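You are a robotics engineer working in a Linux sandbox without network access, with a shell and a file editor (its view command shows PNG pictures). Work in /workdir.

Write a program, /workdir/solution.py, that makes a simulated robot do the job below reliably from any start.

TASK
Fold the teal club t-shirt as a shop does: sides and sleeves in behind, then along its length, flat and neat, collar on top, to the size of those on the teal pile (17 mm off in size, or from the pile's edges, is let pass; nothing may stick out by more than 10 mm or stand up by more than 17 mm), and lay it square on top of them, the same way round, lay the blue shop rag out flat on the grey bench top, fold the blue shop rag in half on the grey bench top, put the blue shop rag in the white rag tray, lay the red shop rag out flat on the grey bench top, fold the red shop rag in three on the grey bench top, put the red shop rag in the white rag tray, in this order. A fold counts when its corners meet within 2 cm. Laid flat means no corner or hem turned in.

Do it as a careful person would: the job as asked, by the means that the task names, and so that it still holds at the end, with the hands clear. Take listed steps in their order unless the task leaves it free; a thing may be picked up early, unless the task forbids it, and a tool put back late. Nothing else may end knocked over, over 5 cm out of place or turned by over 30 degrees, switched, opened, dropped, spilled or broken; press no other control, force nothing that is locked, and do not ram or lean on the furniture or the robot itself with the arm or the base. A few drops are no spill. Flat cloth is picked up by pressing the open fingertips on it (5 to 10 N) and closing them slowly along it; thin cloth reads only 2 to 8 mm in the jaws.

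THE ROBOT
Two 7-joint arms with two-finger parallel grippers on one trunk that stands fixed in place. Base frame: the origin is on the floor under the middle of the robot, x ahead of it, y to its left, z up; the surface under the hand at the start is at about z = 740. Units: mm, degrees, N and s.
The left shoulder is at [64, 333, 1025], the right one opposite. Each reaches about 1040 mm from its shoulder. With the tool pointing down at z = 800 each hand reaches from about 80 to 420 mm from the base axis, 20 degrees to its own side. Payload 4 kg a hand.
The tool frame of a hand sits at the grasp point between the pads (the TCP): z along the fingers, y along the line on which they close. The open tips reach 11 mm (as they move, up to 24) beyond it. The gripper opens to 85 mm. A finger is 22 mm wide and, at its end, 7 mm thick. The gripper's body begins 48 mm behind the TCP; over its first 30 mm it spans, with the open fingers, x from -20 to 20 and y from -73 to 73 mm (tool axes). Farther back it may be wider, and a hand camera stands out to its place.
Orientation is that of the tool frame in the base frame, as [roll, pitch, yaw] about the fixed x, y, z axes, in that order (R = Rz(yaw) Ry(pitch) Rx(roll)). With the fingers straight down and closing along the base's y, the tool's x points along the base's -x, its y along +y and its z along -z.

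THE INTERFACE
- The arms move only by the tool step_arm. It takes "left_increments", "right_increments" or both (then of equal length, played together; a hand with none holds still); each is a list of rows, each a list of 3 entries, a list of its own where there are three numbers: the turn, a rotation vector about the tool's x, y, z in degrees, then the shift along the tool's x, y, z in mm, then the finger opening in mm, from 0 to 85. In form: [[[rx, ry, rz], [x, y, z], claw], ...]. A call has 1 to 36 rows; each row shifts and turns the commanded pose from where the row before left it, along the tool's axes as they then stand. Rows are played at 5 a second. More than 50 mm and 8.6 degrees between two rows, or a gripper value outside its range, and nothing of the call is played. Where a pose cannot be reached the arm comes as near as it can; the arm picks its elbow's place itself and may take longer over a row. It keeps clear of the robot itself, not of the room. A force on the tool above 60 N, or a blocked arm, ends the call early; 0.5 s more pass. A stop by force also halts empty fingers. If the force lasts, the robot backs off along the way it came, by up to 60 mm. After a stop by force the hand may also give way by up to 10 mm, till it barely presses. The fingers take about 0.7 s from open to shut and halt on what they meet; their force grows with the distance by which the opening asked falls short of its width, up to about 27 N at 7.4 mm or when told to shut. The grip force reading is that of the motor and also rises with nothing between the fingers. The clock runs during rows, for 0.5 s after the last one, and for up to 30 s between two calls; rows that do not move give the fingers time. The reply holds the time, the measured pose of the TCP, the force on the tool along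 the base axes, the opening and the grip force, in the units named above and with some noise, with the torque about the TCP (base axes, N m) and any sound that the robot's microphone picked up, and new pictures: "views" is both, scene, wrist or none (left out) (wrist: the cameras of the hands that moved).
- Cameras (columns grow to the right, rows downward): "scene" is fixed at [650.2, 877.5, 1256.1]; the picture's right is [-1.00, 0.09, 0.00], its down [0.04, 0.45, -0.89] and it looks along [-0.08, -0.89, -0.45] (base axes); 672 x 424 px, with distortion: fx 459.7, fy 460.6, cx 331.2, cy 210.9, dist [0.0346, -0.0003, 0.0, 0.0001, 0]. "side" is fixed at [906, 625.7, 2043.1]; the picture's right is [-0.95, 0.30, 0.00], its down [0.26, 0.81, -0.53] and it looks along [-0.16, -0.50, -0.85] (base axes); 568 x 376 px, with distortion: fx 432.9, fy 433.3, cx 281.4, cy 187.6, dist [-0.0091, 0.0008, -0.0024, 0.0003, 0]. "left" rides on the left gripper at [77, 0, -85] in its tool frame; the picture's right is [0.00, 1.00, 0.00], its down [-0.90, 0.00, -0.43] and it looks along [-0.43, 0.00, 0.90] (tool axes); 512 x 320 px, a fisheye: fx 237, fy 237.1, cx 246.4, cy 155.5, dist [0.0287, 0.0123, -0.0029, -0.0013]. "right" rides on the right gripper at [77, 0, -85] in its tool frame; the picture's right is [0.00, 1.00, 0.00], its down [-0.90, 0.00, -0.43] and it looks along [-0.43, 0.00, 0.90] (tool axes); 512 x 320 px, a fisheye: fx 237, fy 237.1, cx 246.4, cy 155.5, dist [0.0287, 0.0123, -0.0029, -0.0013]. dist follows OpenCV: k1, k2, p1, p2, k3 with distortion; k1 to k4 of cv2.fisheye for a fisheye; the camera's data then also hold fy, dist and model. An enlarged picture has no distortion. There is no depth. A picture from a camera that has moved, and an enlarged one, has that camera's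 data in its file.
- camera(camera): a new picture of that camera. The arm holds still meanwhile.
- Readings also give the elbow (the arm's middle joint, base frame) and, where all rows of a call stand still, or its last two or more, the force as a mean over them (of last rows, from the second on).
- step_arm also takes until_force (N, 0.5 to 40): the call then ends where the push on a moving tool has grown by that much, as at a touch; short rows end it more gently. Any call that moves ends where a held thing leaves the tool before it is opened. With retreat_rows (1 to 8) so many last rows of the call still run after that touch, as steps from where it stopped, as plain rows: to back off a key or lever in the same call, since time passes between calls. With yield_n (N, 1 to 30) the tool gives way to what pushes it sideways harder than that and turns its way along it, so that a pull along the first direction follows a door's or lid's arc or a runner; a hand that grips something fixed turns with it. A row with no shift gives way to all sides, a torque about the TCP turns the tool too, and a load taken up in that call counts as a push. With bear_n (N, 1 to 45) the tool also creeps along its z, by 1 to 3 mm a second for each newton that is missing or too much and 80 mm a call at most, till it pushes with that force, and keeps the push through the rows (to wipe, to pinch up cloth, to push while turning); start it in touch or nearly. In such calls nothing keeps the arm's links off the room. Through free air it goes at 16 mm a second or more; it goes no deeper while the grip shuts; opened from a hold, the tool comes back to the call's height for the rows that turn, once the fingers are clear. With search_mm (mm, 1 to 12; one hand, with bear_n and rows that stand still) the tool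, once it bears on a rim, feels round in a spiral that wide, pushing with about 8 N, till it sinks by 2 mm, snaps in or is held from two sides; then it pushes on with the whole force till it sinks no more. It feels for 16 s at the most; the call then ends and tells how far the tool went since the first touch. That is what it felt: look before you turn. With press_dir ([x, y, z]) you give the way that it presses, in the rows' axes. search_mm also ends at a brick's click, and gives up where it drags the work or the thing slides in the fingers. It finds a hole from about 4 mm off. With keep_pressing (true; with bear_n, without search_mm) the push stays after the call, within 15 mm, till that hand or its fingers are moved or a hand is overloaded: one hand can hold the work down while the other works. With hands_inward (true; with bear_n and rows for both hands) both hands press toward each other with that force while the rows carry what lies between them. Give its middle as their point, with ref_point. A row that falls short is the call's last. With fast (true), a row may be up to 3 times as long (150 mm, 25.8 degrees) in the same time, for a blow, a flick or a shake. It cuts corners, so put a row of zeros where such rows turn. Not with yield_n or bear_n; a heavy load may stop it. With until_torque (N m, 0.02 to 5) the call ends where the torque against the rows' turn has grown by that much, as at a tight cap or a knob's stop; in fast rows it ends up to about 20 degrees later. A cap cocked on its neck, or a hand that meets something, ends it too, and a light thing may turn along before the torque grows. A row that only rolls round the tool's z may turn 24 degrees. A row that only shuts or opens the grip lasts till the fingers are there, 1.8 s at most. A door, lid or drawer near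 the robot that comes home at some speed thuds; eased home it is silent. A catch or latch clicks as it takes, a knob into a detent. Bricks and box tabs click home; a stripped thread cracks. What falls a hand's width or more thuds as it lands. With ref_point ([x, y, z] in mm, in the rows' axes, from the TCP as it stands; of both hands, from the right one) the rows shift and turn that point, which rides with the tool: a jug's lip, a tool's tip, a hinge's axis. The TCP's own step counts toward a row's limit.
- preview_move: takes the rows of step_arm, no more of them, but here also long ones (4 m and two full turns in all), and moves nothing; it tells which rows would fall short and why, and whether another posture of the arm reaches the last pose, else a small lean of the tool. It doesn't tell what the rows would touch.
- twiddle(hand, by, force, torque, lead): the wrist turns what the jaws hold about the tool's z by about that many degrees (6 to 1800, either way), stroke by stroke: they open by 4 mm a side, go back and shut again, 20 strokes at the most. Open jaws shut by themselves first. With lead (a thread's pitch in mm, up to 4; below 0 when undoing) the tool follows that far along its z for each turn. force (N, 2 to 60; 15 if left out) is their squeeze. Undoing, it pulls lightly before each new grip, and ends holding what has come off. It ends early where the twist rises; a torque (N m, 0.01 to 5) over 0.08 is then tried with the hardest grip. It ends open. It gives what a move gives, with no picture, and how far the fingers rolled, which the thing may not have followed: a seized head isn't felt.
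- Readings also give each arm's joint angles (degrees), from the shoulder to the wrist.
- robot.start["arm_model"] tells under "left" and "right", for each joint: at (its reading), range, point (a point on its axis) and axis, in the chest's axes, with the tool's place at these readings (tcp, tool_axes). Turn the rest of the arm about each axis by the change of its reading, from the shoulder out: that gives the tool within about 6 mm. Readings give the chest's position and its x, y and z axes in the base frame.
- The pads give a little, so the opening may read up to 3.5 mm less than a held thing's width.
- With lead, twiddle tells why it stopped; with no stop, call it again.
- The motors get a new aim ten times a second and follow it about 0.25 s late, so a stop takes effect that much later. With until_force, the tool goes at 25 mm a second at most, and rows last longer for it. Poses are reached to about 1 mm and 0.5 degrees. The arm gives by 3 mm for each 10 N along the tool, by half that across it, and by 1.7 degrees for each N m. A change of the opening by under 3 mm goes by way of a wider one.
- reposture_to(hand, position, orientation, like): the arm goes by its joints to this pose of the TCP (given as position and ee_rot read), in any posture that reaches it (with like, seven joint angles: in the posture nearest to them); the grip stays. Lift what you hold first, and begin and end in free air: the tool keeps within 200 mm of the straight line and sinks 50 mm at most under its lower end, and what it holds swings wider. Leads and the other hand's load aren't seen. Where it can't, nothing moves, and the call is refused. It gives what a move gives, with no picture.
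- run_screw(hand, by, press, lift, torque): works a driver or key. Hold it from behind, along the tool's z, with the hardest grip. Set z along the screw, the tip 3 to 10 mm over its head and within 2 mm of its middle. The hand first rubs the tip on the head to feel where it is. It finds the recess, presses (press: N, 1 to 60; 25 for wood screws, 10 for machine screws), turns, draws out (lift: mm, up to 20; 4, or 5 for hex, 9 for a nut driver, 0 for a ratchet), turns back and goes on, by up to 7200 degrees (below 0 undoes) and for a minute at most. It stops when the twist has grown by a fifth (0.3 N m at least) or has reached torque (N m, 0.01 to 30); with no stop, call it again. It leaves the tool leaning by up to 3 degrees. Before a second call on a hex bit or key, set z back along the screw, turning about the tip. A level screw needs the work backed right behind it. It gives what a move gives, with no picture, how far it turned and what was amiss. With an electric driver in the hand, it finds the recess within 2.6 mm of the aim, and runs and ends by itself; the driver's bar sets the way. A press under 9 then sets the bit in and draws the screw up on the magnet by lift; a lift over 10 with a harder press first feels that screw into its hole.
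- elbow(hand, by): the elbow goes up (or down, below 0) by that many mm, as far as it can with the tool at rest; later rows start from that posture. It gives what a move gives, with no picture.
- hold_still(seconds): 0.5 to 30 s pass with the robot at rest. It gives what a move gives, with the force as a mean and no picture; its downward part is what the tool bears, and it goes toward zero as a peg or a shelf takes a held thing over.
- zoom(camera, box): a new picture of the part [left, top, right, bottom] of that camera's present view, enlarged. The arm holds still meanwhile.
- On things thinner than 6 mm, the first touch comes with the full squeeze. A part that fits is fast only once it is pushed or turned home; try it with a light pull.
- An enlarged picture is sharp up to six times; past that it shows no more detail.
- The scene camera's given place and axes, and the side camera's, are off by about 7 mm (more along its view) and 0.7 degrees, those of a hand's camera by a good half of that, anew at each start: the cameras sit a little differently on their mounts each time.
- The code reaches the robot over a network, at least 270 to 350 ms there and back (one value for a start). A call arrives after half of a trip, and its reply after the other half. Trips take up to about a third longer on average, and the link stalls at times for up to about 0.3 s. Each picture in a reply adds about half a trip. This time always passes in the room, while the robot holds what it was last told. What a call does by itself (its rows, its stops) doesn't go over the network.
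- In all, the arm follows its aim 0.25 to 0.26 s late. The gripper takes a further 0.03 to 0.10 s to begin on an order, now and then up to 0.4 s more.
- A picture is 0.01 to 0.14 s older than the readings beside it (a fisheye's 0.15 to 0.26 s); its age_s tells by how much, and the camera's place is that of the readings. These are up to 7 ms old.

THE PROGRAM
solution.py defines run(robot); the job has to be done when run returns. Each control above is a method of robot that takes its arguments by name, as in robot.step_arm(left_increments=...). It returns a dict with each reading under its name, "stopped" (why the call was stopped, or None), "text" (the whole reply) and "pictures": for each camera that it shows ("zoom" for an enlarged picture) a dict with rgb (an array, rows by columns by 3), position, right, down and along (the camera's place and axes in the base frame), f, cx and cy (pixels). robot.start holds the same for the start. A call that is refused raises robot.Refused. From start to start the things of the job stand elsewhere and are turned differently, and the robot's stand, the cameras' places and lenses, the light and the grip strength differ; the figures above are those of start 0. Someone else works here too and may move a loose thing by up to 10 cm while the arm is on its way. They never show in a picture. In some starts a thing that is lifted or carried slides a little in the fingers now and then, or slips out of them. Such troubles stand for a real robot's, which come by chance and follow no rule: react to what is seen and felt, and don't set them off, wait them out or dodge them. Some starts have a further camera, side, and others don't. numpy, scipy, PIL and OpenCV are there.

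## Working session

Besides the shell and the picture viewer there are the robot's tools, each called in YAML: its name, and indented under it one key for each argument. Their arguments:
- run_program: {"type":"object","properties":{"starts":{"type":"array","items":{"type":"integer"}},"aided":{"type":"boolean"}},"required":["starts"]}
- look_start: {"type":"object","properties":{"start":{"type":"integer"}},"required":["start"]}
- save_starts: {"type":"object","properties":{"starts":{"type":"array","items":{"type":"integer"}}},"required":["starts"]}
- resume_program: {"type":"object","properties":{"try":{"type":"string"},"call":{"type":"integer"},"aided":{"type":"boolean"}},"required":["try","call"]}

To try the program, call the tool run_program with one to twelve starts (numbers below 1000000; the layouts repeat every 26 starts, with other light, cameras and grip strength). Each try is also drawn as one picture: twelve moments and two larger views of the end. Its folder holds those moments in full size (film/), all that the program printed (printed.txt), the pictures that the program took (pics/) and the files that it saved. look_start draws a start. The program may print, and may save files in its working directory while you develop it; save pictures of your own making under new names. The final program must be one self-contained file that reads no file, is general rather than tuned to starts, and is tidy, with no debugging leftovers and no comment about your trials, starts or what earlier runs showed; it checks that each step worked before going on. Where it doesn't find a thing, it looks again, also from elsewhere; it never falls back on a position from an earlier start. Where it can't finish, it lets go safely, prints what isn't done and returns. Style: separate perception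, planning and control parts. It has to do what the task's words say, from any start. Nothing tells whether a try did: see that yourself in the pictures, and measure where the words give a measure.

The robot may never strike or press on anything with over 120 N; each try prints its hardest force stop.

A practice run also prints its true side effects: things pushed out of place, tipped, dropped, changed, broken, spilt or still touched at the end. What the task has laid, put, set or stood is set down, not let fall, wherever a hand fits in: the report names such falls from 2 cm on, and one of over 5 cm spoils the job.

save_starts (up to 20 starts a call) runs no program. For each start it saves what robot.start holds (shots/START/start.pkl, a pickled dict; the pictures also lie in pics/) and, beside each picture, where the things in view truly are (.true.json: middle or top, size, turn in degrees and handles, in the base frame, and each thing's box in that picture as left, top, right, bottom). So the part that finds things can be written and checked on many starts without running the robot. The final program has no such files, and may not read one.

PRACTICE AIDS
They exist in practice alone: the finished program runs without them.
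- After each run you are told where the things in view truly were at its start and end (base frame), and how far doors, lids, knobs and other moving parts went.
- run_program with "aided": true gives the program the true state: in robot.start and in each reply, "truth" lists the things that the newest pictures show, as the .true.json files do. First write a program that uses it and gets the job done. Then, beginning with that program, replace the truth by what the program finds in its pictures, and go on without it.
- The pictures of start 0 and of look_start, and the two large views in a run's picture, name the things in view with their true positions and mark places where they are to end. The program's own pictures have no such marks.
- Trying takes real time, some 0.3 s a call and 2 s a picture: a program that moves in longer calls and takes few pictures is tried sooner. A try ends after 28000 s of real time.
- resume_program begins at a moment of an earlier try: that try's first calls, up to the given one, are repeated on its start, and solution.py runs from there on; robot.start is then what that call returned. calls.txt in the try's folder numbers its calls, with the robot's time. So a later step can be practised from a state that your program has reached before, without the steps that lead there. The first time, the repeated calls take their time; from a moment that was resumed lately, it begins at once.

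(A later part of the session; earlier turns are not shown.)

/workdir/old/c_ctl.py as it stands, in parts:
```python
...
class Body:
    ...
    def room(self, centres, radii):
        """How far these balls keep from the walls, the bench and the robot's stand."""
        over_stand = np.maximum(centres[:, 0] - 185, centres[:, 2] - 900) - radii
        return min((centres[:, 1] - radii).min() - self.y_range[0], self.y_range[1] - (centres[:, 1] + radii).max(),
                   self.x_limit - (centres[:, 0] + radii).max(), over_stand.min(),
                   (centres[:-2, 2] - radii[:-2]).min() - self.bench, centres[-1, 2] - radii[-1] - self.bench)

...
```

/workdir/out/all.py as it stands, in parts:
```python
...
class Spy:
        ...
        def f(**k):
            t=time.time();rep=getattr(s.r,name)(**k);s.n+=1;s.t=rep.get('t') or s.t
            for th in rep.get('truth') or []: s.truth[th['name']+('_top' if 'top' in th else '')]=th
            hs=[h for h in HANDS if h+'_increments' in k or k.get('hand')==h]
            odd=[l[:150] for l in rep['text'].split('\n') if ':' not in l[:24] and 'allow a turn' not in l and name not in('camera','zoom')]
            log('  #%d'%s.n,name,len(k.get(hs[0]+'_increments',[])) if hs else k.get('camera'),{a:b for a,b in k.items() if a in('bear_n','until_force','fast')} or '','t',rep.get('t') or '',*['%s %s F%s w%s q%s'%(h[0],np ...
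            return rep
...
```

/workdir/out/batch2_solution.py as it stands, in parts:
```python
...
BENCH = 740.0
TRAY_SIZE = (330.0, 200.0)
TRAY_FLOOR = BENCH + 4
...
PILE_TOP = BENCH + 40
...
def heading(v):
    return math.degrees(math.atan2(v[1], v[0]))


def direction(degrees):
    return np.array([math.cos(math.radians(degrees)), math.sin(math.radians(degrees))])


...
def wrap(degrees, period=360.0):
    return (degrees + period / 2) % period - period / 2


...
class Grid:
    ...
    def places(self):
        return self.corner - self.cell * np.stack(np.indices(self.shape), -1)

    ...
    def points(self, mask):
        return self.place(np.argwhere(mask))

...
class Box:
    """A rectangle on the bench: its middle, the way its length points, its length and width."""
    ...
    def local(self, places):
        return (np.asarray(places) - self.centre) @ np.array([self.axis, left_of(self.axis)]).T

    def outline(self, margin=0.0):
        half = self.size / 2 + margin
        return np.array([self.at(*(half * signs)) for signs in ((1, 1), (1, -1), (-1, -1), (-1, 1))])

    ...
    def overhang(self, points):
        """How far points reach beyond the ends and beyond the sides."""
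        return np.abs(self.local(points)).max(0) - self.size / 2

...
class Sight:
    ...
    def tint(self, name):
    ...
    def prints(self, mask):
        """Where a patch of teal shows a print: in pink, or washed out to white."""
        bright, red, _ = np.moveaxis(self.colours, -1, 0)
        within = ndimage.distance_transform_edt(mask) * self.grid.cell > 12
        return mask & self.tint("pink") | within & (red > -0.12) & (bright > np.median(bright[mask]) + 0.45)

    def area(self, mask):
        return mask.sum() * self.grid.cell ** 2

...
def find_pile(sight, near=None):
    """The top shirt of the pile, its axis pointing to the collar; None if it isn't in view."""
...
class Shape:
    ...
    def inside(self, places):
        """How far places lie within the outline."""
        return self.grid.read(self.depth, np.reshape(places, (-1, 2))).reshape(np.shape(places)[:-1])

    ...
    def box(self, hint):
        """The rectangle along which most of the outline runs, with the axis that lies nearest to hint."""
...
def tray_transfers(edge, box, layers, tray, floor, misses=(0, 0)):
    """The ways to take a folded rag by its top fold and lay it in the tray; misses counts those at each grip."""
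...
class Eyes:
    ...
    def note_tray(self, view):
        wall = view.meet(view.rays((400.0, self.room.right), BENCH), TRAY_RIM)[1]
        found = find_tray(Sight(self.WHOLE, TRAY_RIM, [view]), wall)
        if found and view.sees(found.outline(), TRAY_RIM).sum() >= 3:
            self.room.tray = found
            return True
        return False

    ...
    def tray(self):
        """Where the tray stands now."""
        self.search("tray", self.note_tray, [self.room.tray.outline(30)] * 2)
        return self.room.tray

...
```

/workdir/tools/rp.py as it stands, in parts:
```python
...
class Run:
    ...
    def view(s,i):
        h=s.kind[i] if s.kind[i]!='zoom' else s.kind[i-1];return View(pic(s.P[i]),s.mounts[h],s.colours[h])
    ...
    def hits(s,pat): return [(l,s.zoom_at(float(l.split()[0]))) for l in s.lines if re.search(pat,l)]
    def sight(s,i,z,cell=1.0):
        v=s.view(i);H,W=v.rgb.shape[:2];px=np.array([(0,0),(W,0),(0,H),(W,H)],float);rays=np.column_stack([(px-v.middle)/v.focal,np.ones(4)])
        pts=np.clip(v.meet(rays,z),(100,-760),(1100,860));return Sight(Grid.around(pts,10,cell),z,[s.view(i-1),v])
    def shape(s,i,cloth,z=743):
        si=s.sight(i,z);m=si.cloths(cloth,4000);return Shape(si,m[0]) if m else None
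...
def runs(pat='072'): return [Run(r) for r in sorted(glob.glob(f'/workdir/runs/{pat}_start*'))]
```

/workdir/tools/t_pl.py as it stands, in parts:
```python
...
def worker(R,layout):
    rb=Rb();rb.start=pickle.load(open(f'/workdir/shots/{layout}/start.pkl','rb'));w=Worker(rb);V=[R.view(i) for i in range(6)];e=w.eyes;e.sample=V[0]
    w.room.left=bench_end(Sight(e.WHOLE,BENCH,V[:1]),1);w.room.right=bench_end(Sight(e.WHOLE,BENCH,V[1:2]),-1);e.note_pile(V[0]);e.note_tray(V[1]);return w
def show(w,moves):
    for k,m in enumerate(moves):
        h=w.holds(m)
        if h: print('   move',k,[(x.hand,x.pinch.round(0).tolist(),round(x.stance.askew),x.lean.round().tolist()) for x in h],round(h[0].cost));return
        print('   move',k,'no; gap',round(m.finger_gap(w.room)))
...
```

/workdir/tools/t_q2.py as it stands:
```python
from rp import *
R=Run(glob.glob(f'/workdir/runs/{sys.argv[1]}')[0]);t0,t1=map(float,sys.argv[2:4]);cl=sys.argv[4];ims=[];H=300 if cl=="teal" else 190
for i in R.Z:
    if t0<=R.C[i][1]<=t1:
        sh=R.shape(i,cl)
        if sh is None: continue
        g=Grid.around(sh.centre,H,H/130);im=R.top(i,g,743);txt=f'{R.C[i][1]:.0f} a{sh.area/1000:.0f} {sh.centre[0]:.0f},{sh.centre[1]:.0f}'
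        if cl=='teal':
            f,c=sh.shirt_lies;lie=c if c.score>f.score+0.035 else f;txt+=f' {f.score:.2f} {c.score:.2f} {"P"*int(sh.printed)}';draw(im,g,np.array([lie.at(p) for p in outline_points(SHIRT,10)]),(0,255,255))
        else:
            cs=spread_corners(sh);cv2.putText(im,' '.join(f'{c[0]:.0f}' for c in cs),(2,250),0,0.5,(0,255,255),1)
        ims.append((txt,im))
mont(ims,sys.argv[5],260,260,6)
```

View /workdir/out/q143.png

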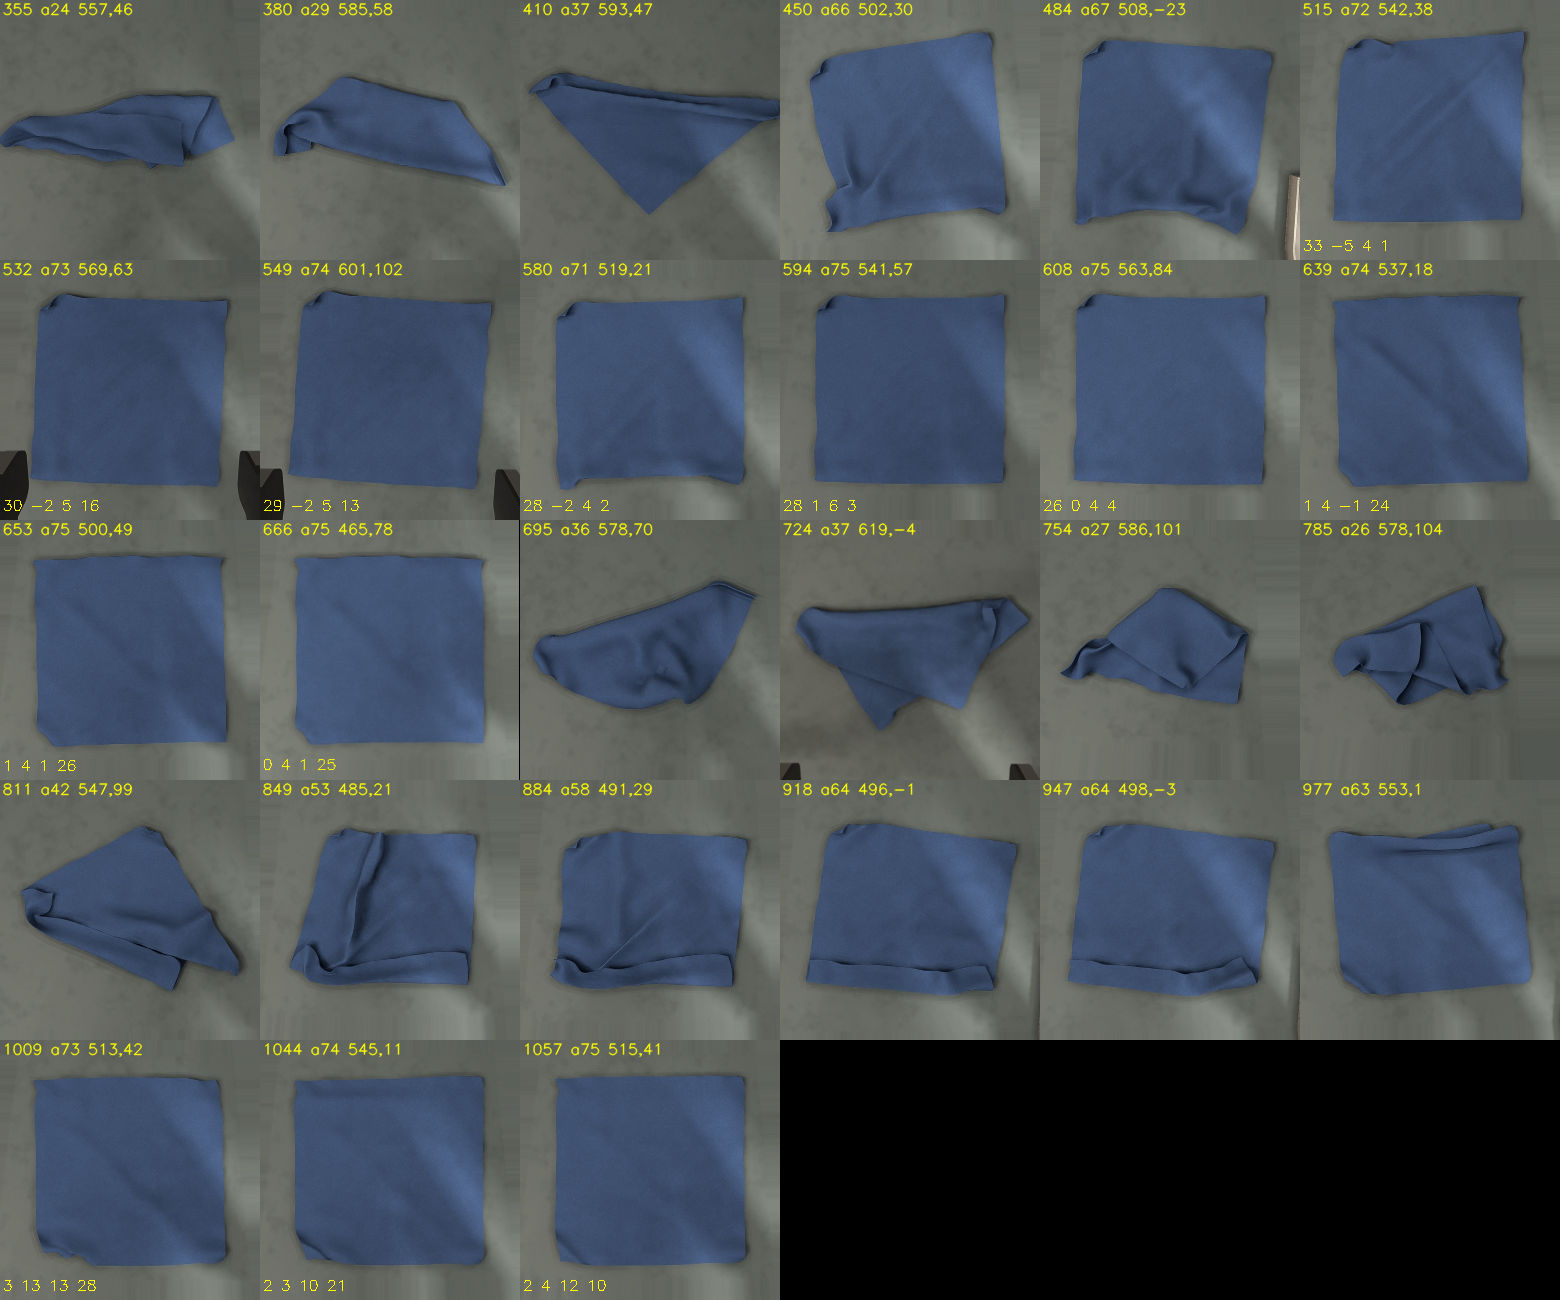

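```bash
cd /workdir/tools; cat > t_wr.py <<'EOF'
from rp import *
def wrinkle(sh,keep):
    b=sh.sight.colours[...,0]
    g=np.abs(ndimage.gaussian_filter(b,2.0)-ndimage.gaussian_filter(b,6.0))
    return [float((g[keep]>t).sum()) for t in (0.04,0.07,0.1)]
if sys.argv[1]=='s':
  for R in runs('07[23]'):
    for l,i in R.hits('is on the pile'):
        j=[k for k in R.Z if k<i][-1]
        pile=find_pile(R.sight(j,PILE_TOP));sh=R.shape(i,'teal',PILE_TOP+12);s=sh.sight
        k=[k for k in R.Z if k<j][-1];pk=R.shape(k,'teal',BENCH+10);b=pk.box((1,0));b=b if b.size[0]>b.size[1] else pk.box((0,1))
        fl=[x for x in R.hits('t-shirt lies flat') if x[1]<i][-1][1];f=R.shape(fl,'teal');ax=b.axis*np.sign(b.axis@(f.centre-b.centre))
        turn=wrap(heading(pile.axis)-heading(ax))
        P=pile.local(s.grid.points(s.prints(sh.mask))) if sh.printed else np.zeros((1,2));L=pile.local(sh.rim)
        top=L[(L[:,0]>30)&(L[:,0]<100),1];bot=L[(L[:,0]<-40)&(L[:,0]>-95),1]
        keep=(sh.depth>14)&~ndimage.binary_dilation(s.prints(sh.mask),iterations=14)&(pile.local(s.grid.places())[...,0]<45)
        print(R.name,l[:7],'turn %4.0f'%turn,'print top %4.0f mean %4.0f %4.0f'%(P[:,0].max(),*P.mean(0)),'collar end %4.0f %4.0f mid %4.1f'%(top.min(),top.max(),(top.min()+top.max())/2),'fold end mid %4.1f'%((bot.min()+bot.max())/2),wrinkle(sh,keep))
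else:
  for R in runs('07[23]'):
    for l,i in R.hits('rag is in the tray'):
        cl='blue' if 'blue' in l else 'red';sh=R.shape(i,cl,BENCH+9+5*(cl=='red'));b=sh.box((1,0))
        print(R.name,l,round(b.overhang(sh.rim).max(),1),round(float(sh.inside(b.outline()).min()),1),wrinkle(sh,sh.depth>12))
EOF
(python3 t_wr.py s > ../out/ws.txt 2>&1 & python3 t_wr.py r > ../out/wr.txt 2>&1; wait); cat ../out/ws.txt; grep blue ../out/wr.txt; grep red ../out/wr.txt;  python3 t_q2.py 073_start140 1090 1310 blue /workdir/out/q140.png
```

```text
104   372 s turn  100 print top   16 mean  -47    3 collar end -114   88 mid -12.9 fold end mid -7.3 [164.0, 0.0, 0.0]
104   772 s turn  -75 print top   14 mean  -53   14 collar end  -88  106 mid  9.3 fold end mid  5.1 [829.0, 334.0, 53.0]
105   559 s turn  -84 print top   12 mean  -49   16 collar end  -96  105 mid  4.5 fold end mid  1.2 [17.0, 0.0, 0.0]
106   419 s turn -102 print top    5 mean  -58   -0 collar end -105   91 mid -7.1 fold end mid -6.5 [70.0, 2.0, 0.0]
107   430 s turn   84 print top   16 mean  -36    8 collar end -108   86 mid -11.0 fold end mid -5.2 [55.0, 0.0, 0.0]
109   470 s turn   79 print top    8 mean  -52    2 collar end -112   88 mid -11.8 fold end mid -3.3 [265.0, 14.0, 0.0]
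109   936 s turn   90 print top   12 mean  -53   15 collar end -101   95 mid -3.0 fold end mid -3.9 [41.0, 0.0, 0.0]
111   377 s turn  116 print top    8 mean  -42    4 collar end -102   88 mid -6.9 fold end mid -1.4 [18.0, 0.0, 0.0]
113   436 s turn  -82 print top   10 mean  -52    5 collar end  -93   94 mid  0.3 fold end mid -1.4 [21.0, 0.0, 0.0]
116   922 s turn  120 print top   18 mean  -46   14 collar end  -98  117 mid  9.7 fold end mid  3.6 [980.0, 329.0, 127.0]
Traceback (most recent call last):
  File "/workdir/tools/t_wr.py", line 13, in <module>
    turn=wrap(heading(pile.axis)-heading(ax))
                      ^^^^^^^^^
AttributeError: 'NoneType' object has no attribute 'axis'
104  1318 s  the blue rag is in the tray: 136 x 273 mm 4.1 -5.2 [186.0, 51.0, 4.0]
105   773 s  the blue rag is in the tray: 136 x 275 mm 2.2 -6.4 [143.0, 0.0, 0.0]
106   631 s  the blue rag is in the tray: 136 x 273 mm 2.2 -1.6 [50.0, 25.0, 11.0]
107  1182 s  the blue rag is in the tray: 135 x 272 mm 3.0 -4.5 [10.0, 0.0, 0.0]
107  1405 s  the blue rag is in the tray: 134 x 274 mm 3.2 -3.3 [155.0, 28.0, 19.0]
109  1112 s  the blue rag is in the tray: 135 x 274 mm 2.0 -3.1 [5.0, 0.0, 0.0]
111   589 s  the blue rag is in the tray: 135 x 276 mm 1.1 -4.2 [0.0, 0.0, 0.0]
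113   605 s  the blue rag is in the tray: 134 x 276 mm 1.5 -4.2 [0.0, 0.0, 0.0]
116  1603 s  the blue rag is in the tray: 135 x 277 mm 4.0 -12.0 [277.0, 72.0, 36.0]
122  1218 s  the blue rag is in the tray: 136 x 273 mm 2.0 -3.7 [0.0, 0.0, 0.0]
134   536 s  the blue rag is in the tray: 135 x 275 mm 4.4 -2.9 [70.0, 1.0, 0.0]
136   564 s  the blue rag is in the tray: 135 x 272 mm 3.0 -2.7 [83.0, 0.0, 0.0]
138  1800 s  the blue rag is in the tray: 134 x 274 mm 2.8 -9.0 [33.0, 5.0, 0.0]
140  1167 s  the blue rag is in the tray: 134 x 273 mm 1.4 -11.4 [783.0, 196.0, 122.0]
140  1308 s  the blue rag is in the tray: 135 x 275 mm 5.4 -10.1 [418.0, 2.0, 0.0]
143  1126 s  the blue rag is in the tray: 135 x 277 mm 2.8 -5.0 [165.0, 29.0, 0.0]
143  1479 s  the blue rag is in the tray: 135 x 276 mm 1.7 -5.7 [77.0, 0.0, 0.0]
145   559 s  the blue rag is in the tray: 136 x 271 mm 3.8 -5.3 [0.0, 0.0, 0.0]
147   697 s  the blue rag is in the tray: 135 x 275 mm 2.3 -3.1 [0.0, 0.0, 0.0]
149   636 s  the blue rag is in the tray: 135 x 275 mm 4.5 -4.4 [4.0, 0.0, 0.0]
152  1239 s  the blue rag is in the tray: 135 x 275 mm 2.9 -1.6 [52.0, 0.0, 0.0]
155   670 s  the blue rag is in the tray: 136 x 276 mm 2.0 -4.6 [0.0, 0.0, 0.0]
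104  1664 s  the red rag is in the tray: 86 x 272 mm 5.3 -3.0 [1414.0, 451.0, 162.0]
105   957 s  the red rag is in the tray: 93 x 278 mm 4.0 -8.7 [610.0, 13.0, 0.0]
106   972 s  the red rag is in the tray: 85 x 279 mm 6.3 -5.2 [2293.0, 604.0, 307.0]
107  1368 s  the red rag is in the tray: 95 x 274 mm 12.9 -7.4 [1347.0, 470.0, 272.0]
107  1908 s  the red rag is in the tray: 93 x 273 mm 3.9 -3.1 [470.0, 176.0, 106.0]
109  1270 s  the red rag is in the tray: 84 x 276 mm 6.0 -2.6 [400.0, 122.0, 70.0]
111   766 s  the red rag is in the tray: 81 x 268 mm 4.4 -1.5 [599.0, 19.0, 0.0]
113   774 s  the red rag is in the tray: 93 x 273 mm 5.1 -3.8 [19.0, 0.0, 0.0]
116  1798 s  the red rag is in the tray: 89 x 277 mm 8.2 -8.3 [571.0, 245.0, 157.0]
122  1493 s  the red rag is in the tray: 95 x 276 mm 4.6 -3.1 [499.0, 220.0, 175.0]
134   719 s  the red rag is in the tray: 83 x 277 mm 3.4 -7.7 [0.0, 0.0, 0.0]
136  1897 s  the red rag is in the tray: 91 x 273 mm 6.7 -3.4 [520.0, 69.0, 9.0]
140  1702 s  the red rag is in the tray: 94 x 277 mm 5.6 -9.5 [3152.0, 1498.0, 620.0]
143  1446 s  the red rag is in the tray: 96 x 282 mm 10.0 -14.8 [1153.0, 416.0, 214.0]
143  2096 s  the red rag is in the tray: 87 x 276 mm 5.3 -2.0 [675.0, 298.0, 126.0]
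145   758 s  the red rag is in the tray: 86 x 279 mm 5.3 -4.7 [1160.0, 479.0, 112.0]
147   901 s  the red rag is in the tray: 88 x 276 mm 4.5 -5.8 [0.0, 0.0, 0.0]
149   820 s  the red rag is in the tray: 89 x 274 mm 5.4 -2.5 [458.0, 83.0, 0.0]
152  1692 s  the red rag is in the tray: 95 x 276 mm 1.8 -9.9 [330.0, 82.0, 6.0]
155  1556 s  the red rag is in the tray: 86 x 278 mm 4.5 -8.1 [723.0, 125.0, 16.0]
```

View /workdir/out/q136.png

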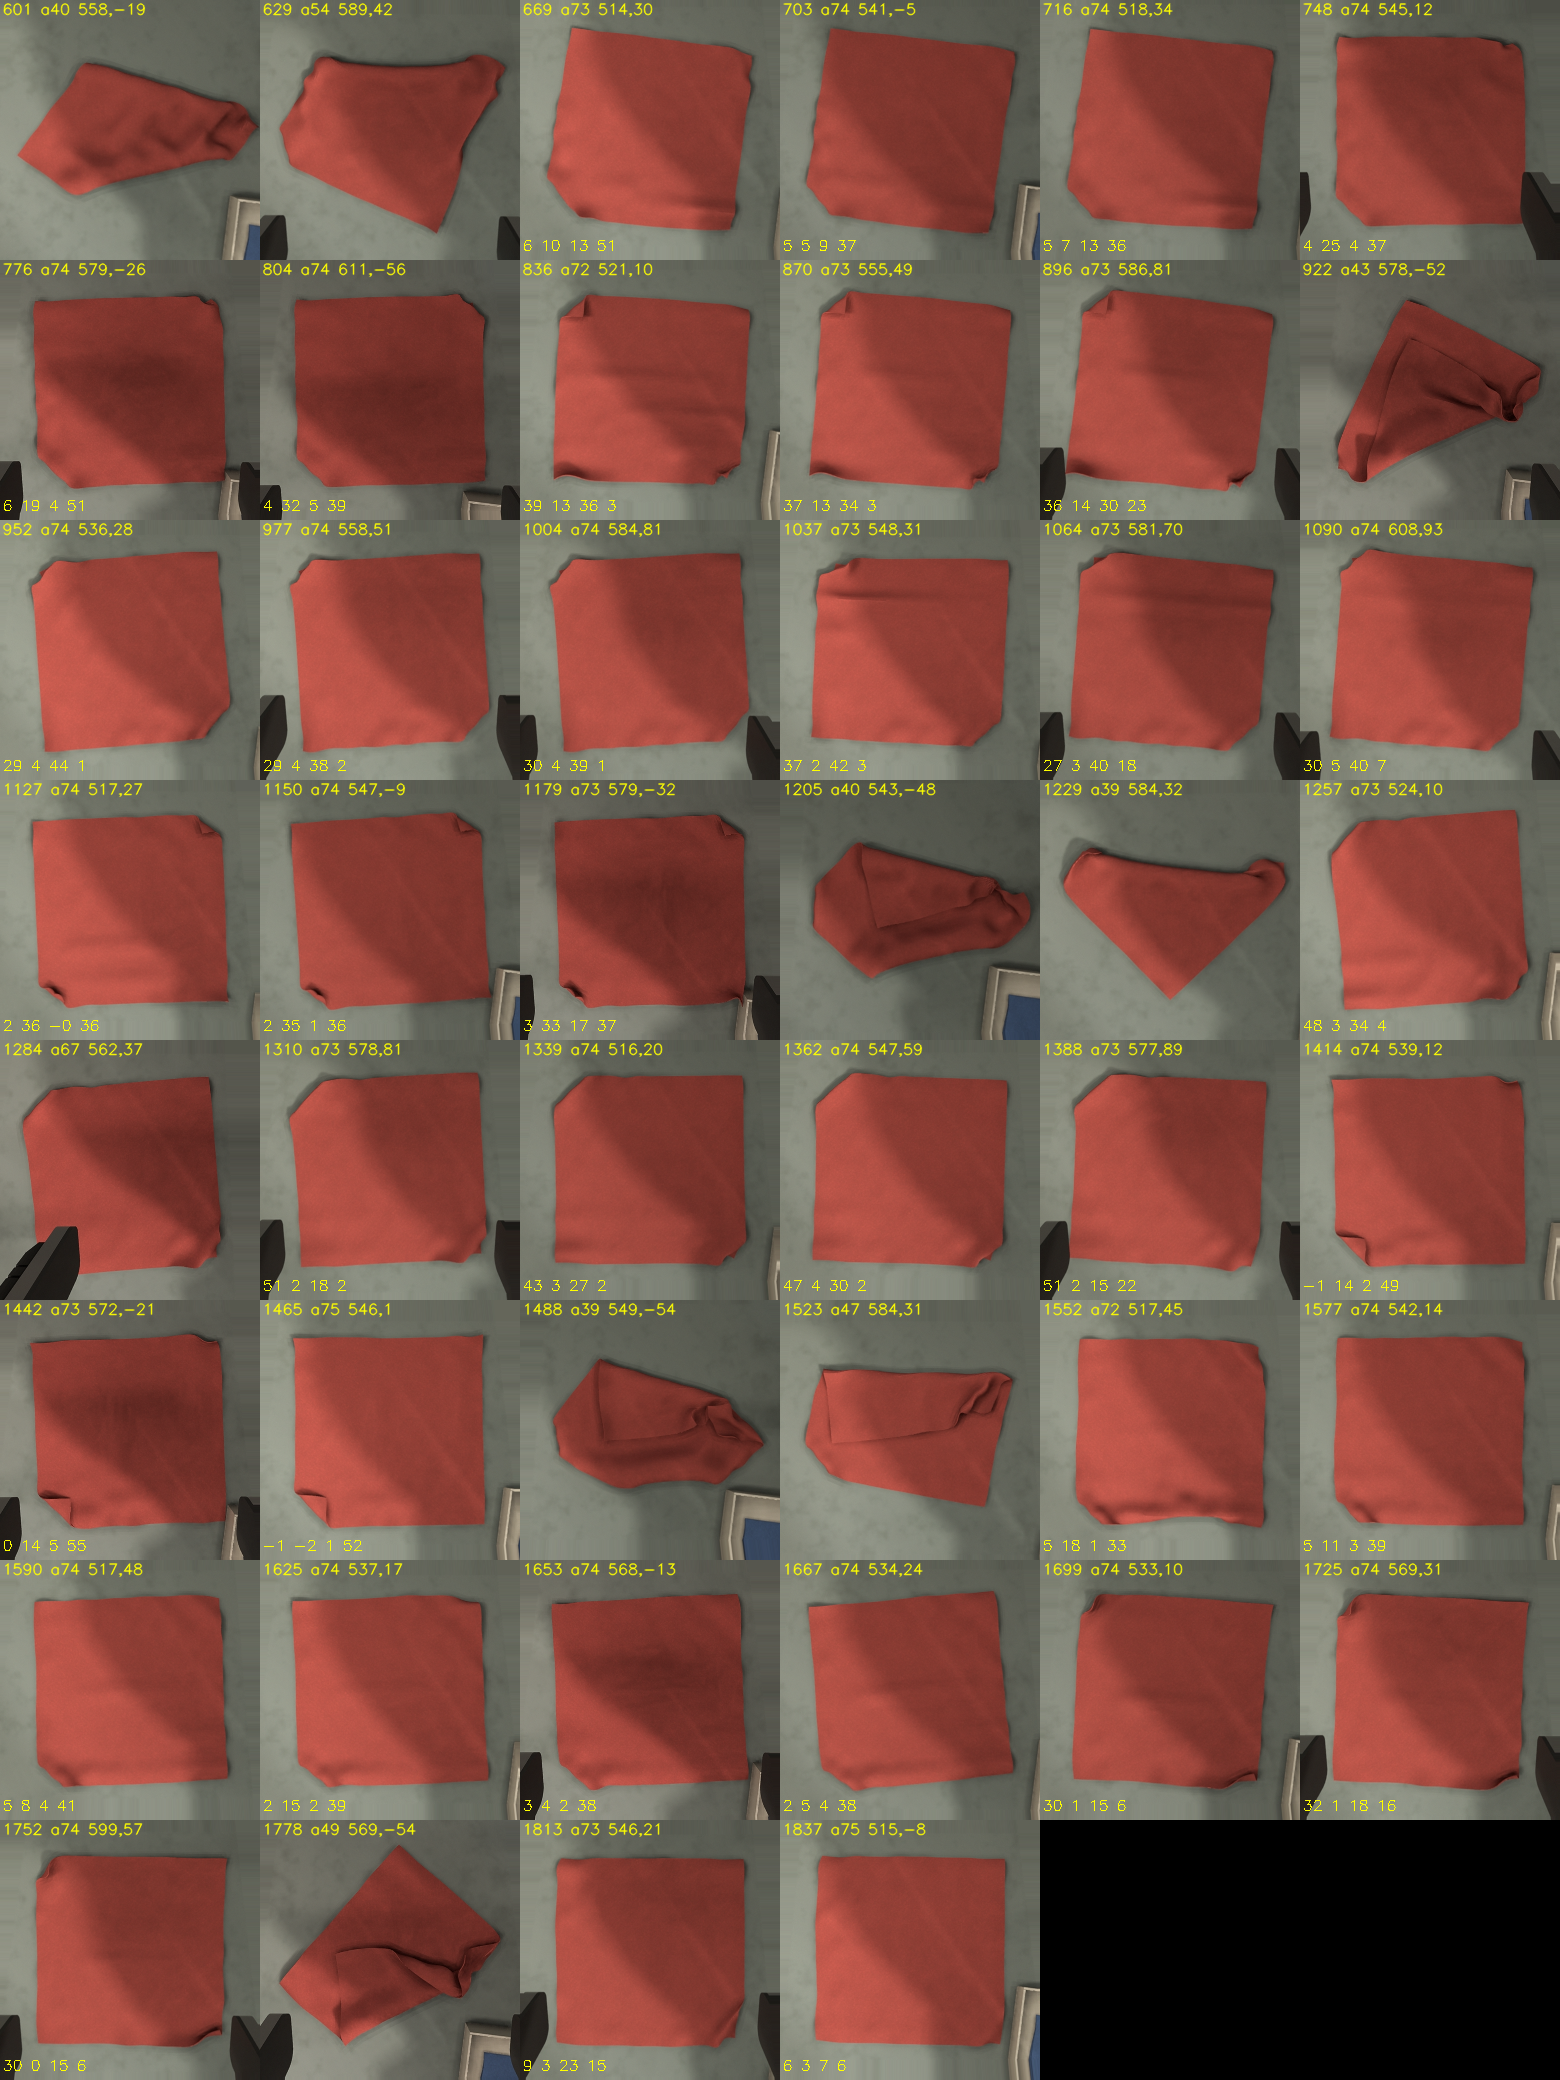

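```bash
cd /workdir/tools; sed -i "s/        k=\[k for k in R.Z if k<j\]/        if pile is None: print(R.name,'no pile');continue\n        k=[k for k in R.Z if k<j]/; s/  for R in runs('07\[23\]'):\n    for l,i in R.hits('is on/X/" t_wr.py; sed "0,/07\[23\]/s//073/" t_wr.py > t_wr3.py; sed "0,/runs('07\[23\]')/s//runs('072')[8:]/" t_wr.py > t_wr2.py; (python3 t_wr2.py s > ../out/ws2.txt 2>&1 & python3 t_wr3.py s > ../out/ws3.txt 2>&1; wait); cat ../out/ws2.txt ../out/ws3.txt
```

```text
118 no pile
122   413 s turn   71 print top    4 mean  -55    8 collar end -103   88 mid -7.3 fold end mid -2.9 [139.0, 0.0, 0.0]
125   529 s turn   91 print top    6 mean  -57    9 collar end -119   94 mid -12.6 fold end mid -6.9 [242.0, 0.0, 0.0]
127   404 s turn   76 print top    0 mean    0    0 collar end  -98   90 mid -4.1 fold end mid -3.8 [162.0, 0.0, 0.0]
127   864 s turn   82 print top    8 mean  -33    2 collar end -110  116 mid  3.2 fold end mid -1.1 [1951.0, 487.0, 284.0]
134   331 s turn   94 print top   10 mean  -53    8 collar end -104   98 mid -3.0 fold end mid -8.1 [108.0, 0.0, 0.0]
136   383 s turn  -87 print top   17 mean  -43    4 collar end -103  103 mid -0.3 fold end mid -0.8 [35.0, 1.0, 0.0]
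138   985 s turn   87 print top   15 mean  -42   20 collar end -102  101 mid -0.8 fold end mid  1.0 [732.0, 1.0, 0.0]
140   373 s turn   85 print top   11 mean  -32   17 collar end  -90  116 mid 13.0 fold end mid  1.8 [356.0, 15.0, 0.0]
140   701 s turn   88 print top    6 mean  -57   14 collar end  -91  110 mid  9.2 fold end mid  2.4 [56.0, 0.0, 0.0]
143   324 s turn  106 print top  -13 mean  -57   20 collar end  -97  110 mid  6.7 fold end mid  2.1 [213.0, 45.0, 1.0]
145   330 s turn  -96 print top   16 mean  -36    5 collar end  -94  100 mid  3.0 fold end mid  0.3 [9.0, 0.0, 0.0]
147   392 s turn  -86 print top   12 mean  -29   12 collar end -108   99 mid -4.7 fold end mid -6.9 [72.0, 0.0, 0.0]
149   320 s turn   58 print top   17 mean  -49   10 collar end  -98   88 mid -4.9 fold end mid -1.2 [13.0, 0.0, 0.0]
152   384 s turn   96 print top    1 mean  -62   10 collar end  -89  111 mid 11.1 fold end mid 11.8 [386.0, 62.0, 0.0]
152   741 s turn   82 print top   52 mean  -21   22 collar end  -94   86 mid -3.9 fold end mid  5.6 [2501.0, 1502.0, 896.0]
155   374 s turn  -57 print top    4 mean  -62   10 collar end  -87   98 mid  5.3 fold end mid  2.9 [139.0, 0.0, 0.0]
```

View /workdir/out/q140.png

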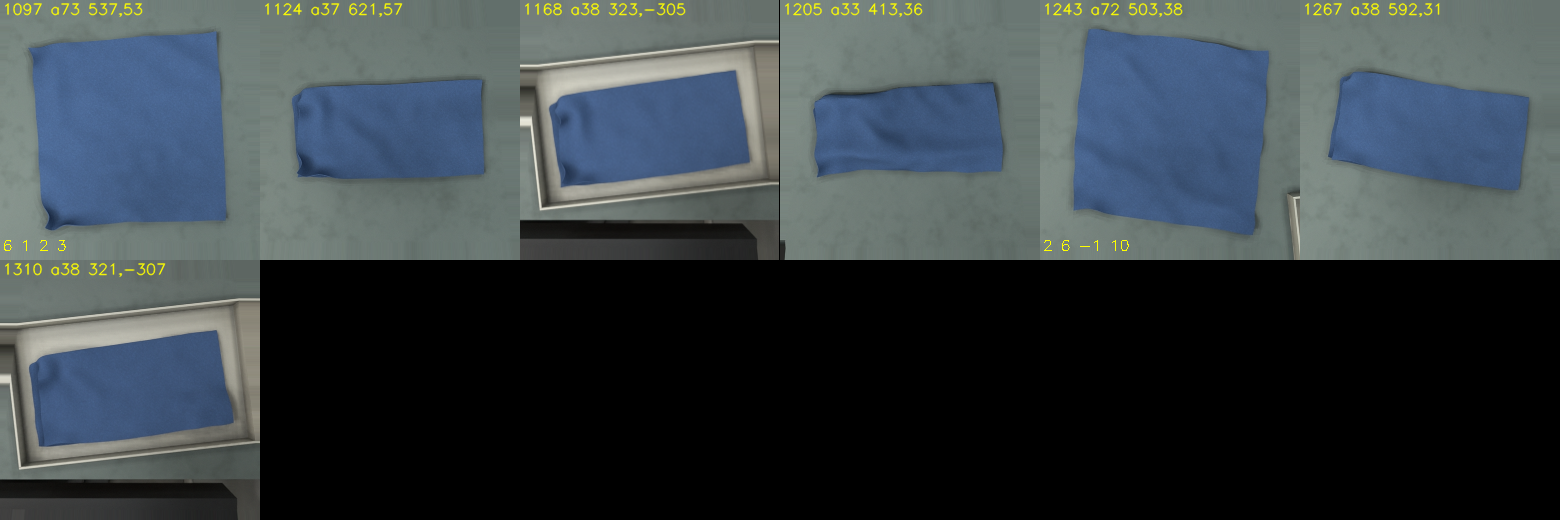

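```bash
cd /workdir/tools; cat > t_138.py <<'EOF'
from t_pl import *
R=[r for r in runs('073') if r.name=='138'][0];w=worker(R,8);print('tray at start',w.room.tray.centre,heading(w.room.tray.axis))
for i,c in enumerate(R.C):
    if R.kind[i]!='zoom' and i+1<len(R.kind) and R.kind[i+1]!='zoom' and c[1]>1200 and c[1]<2030:
        if w.eyes.note_tray(R.view(i)): print(round(c[1]),w.room.tray.centre,round(heading(w.room.tray.axis)))
w.room.tray=Box((298,-225),direction(94),TRAY_SIZE)
l,i=R.hits('red rag is folded')[0];sh=R.shape(i,'red',745);b=sh.box((1,0));b=b if b.size[0]<b.size[1] else sh.box((0,1));print(b.centre,b.axis)
for dx in (0,12,24):
    t=Box(w.room.tray.centre+(dx,0),w.room.tray.axis,TRAY_SIZE);print('shift',dx)
    for sg in (1,-1): show(w,tray_transfers(sh.edge,Box(b.centre,b.axis*sg,b.size),3,t,TRAY_FLOOR+5))
EOF
cat > t_w4.py <<'EOF'
from rp import *
def creases(sh,col):
    b=sh.sight.colours[...,0];r=np.abs(ndimage.gaussian_filter(b,2)-ndimage.gaussian_filter(b,6))>0.07
    return sh.sight.area(r&(ndimage.distance_transform_edt(sh.mask&sh.sight.tint(col))>14))
for R in runs('07[23]'):
    print(R.name,[('teal',creases(R.shape(i,'teal',PILE_TOP+12),'teal')) for l,i in R.hits('is on the pile')],[(c,creases(R.shape(i,c,BENCH+9+5*(c=='red')),c)) for c in('blue','red') for l,i in R.hits(c+' rag is in the tray')],flush=True)
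EOF
(timeout 100 python3 -u t_138.py > ../out/a.txt 2>&1 & timeout 100 python3 t_w4.py > ../out/b.txt 2>&1; wait); cat ../out/a.txt; sed 's/np.float64//g' ../out/b.txt
```

```text
tray at start [ 329. -212.] 86.9
1200 [ 329. -211.] 87
1217 [ 329. -212.] 87
1249 [ 327. -213.] 87
1278 [ 327. -213.] 88
1308 [ 327. -213.] 87
1337 [ 327. -213.] 88
1366 [ 327. -213.] 88
1395 [ 327. -213.] 88
1763 [ 327. -213.] 88
1798 [303. 198.] 90
2019 [287. 233.] 56
[694.8  17.5] [ 1. -0.]
shift 0
   move 0 no; gap 28
   move 1 no; gap 28
   move 2 no; gap 36
   move 3 no; gap 36
   move 4 no; gap 24
   move 5 no; gap 24
   move 0 no; gap 28
   move 1 no; gap 28
   move 2 no; gap 36
   move 3 no; gap 36
   move 4 no; gap 24
   move 5 no; gap 24
shift 12
   move 0 no; gap 27
   move 1 no; gap 24
   move 2 no; gap 35
   move 3 no; gap 25
   move 4 no; gap 25
   move 5 no; gap 25
   move 0 [('right', [742.0, -113.0, 773.0, 267.0, -2.0, 15.0], 0, [0.0, 0.0]), ('left', [750.0, 143.0, 773.0, 87.0, -4.0, -15.0], 0, [-0.0, -0.0])] 42
shift 24
   move 0 no; gap 26
   move 1 no; gap 12
   move 2 no; gap 34
   move 3 no; gap 13
   move 4 no; gap 26
   move 5 no; gap 13
   move 0 [('right', [742.0, -113.0, 773.0, 267.0, -2.0, 15.0], 0, [0.0, 0.0]), ('left', [750.0, 143.0, 773.0, 87.0, -4.0, -15.0], 0, [-0.0, -0.0])] 41
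104 [('teal', (12.0)), ('teal', (719.0))] [('blue', (36.0)), ('red', (331.0))]
105 [('teal', (476.0))] [('blue', (0.0)), ('red', (0.0))]
106 [('teal', (340.0))] [('blue', (5.0)), ('red', (542.0))]
107 [('teal', (53.0))] [('blue', (0.0)), ('blue', (8.0)), ('red', (398.0)), ('red', (133.0))]
109 [('teal', (196.0)), ('teal', (384.0))] [('blue', (0.0)), ('red', (80.0))]
111 [('teal', (162.0))] [('blue', (0.0)), ('red', (6.0))]
113 [('teal', (204.0))] [('blue', (0.0)), ('red', (0.0))]
116 [('teal', (542.0))] [('blue', (61.0)), ('red', (235.0))]
118 [('teal', (177.0))] []
122 [('teal', (336.0))] [('blue', (0.0)), ('red', (190.0))]
125 [('teal', (531.0))] []
127 [('teal', (0.0)), ('teal', (916.0))] []
134 [('teal', (247.0))] [('blue', (0.0)), ('red', (0.0))]
136 [('teal', (22.0))] [('blue', (0.0)), ('red', (45.0))]
138 [('teal', (927.0))] [('blue', (0.0))]
140 [('teal', (551.0)), ('teal', (443.0))] [('blue', (151.0)), ('blue', (0.0)), ('red', (1280.0))]
143 [('teal', (457.0))] [('blue', (25.0)), ('blue', (0.0)), ('red', (390.0)), ('red', (197.0))]
145 [('teal', (294.0))] [('blue', (0.0)), ('red', (418.0))]
147 [('teal', (48.0))] [('blue', (0.0)), ('red', (0.0))]
149 [('teal', (164.0))] [('blue', (0.0)), ('red', (77.0))]
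152 [('teal', (778.0)), ('teal', (2389.0))] [('blue', (0.0)), ('red', (16.0))]
155 [('teal', (260.0))] [('blue', (0.0)), ('red', (95.0))]
```

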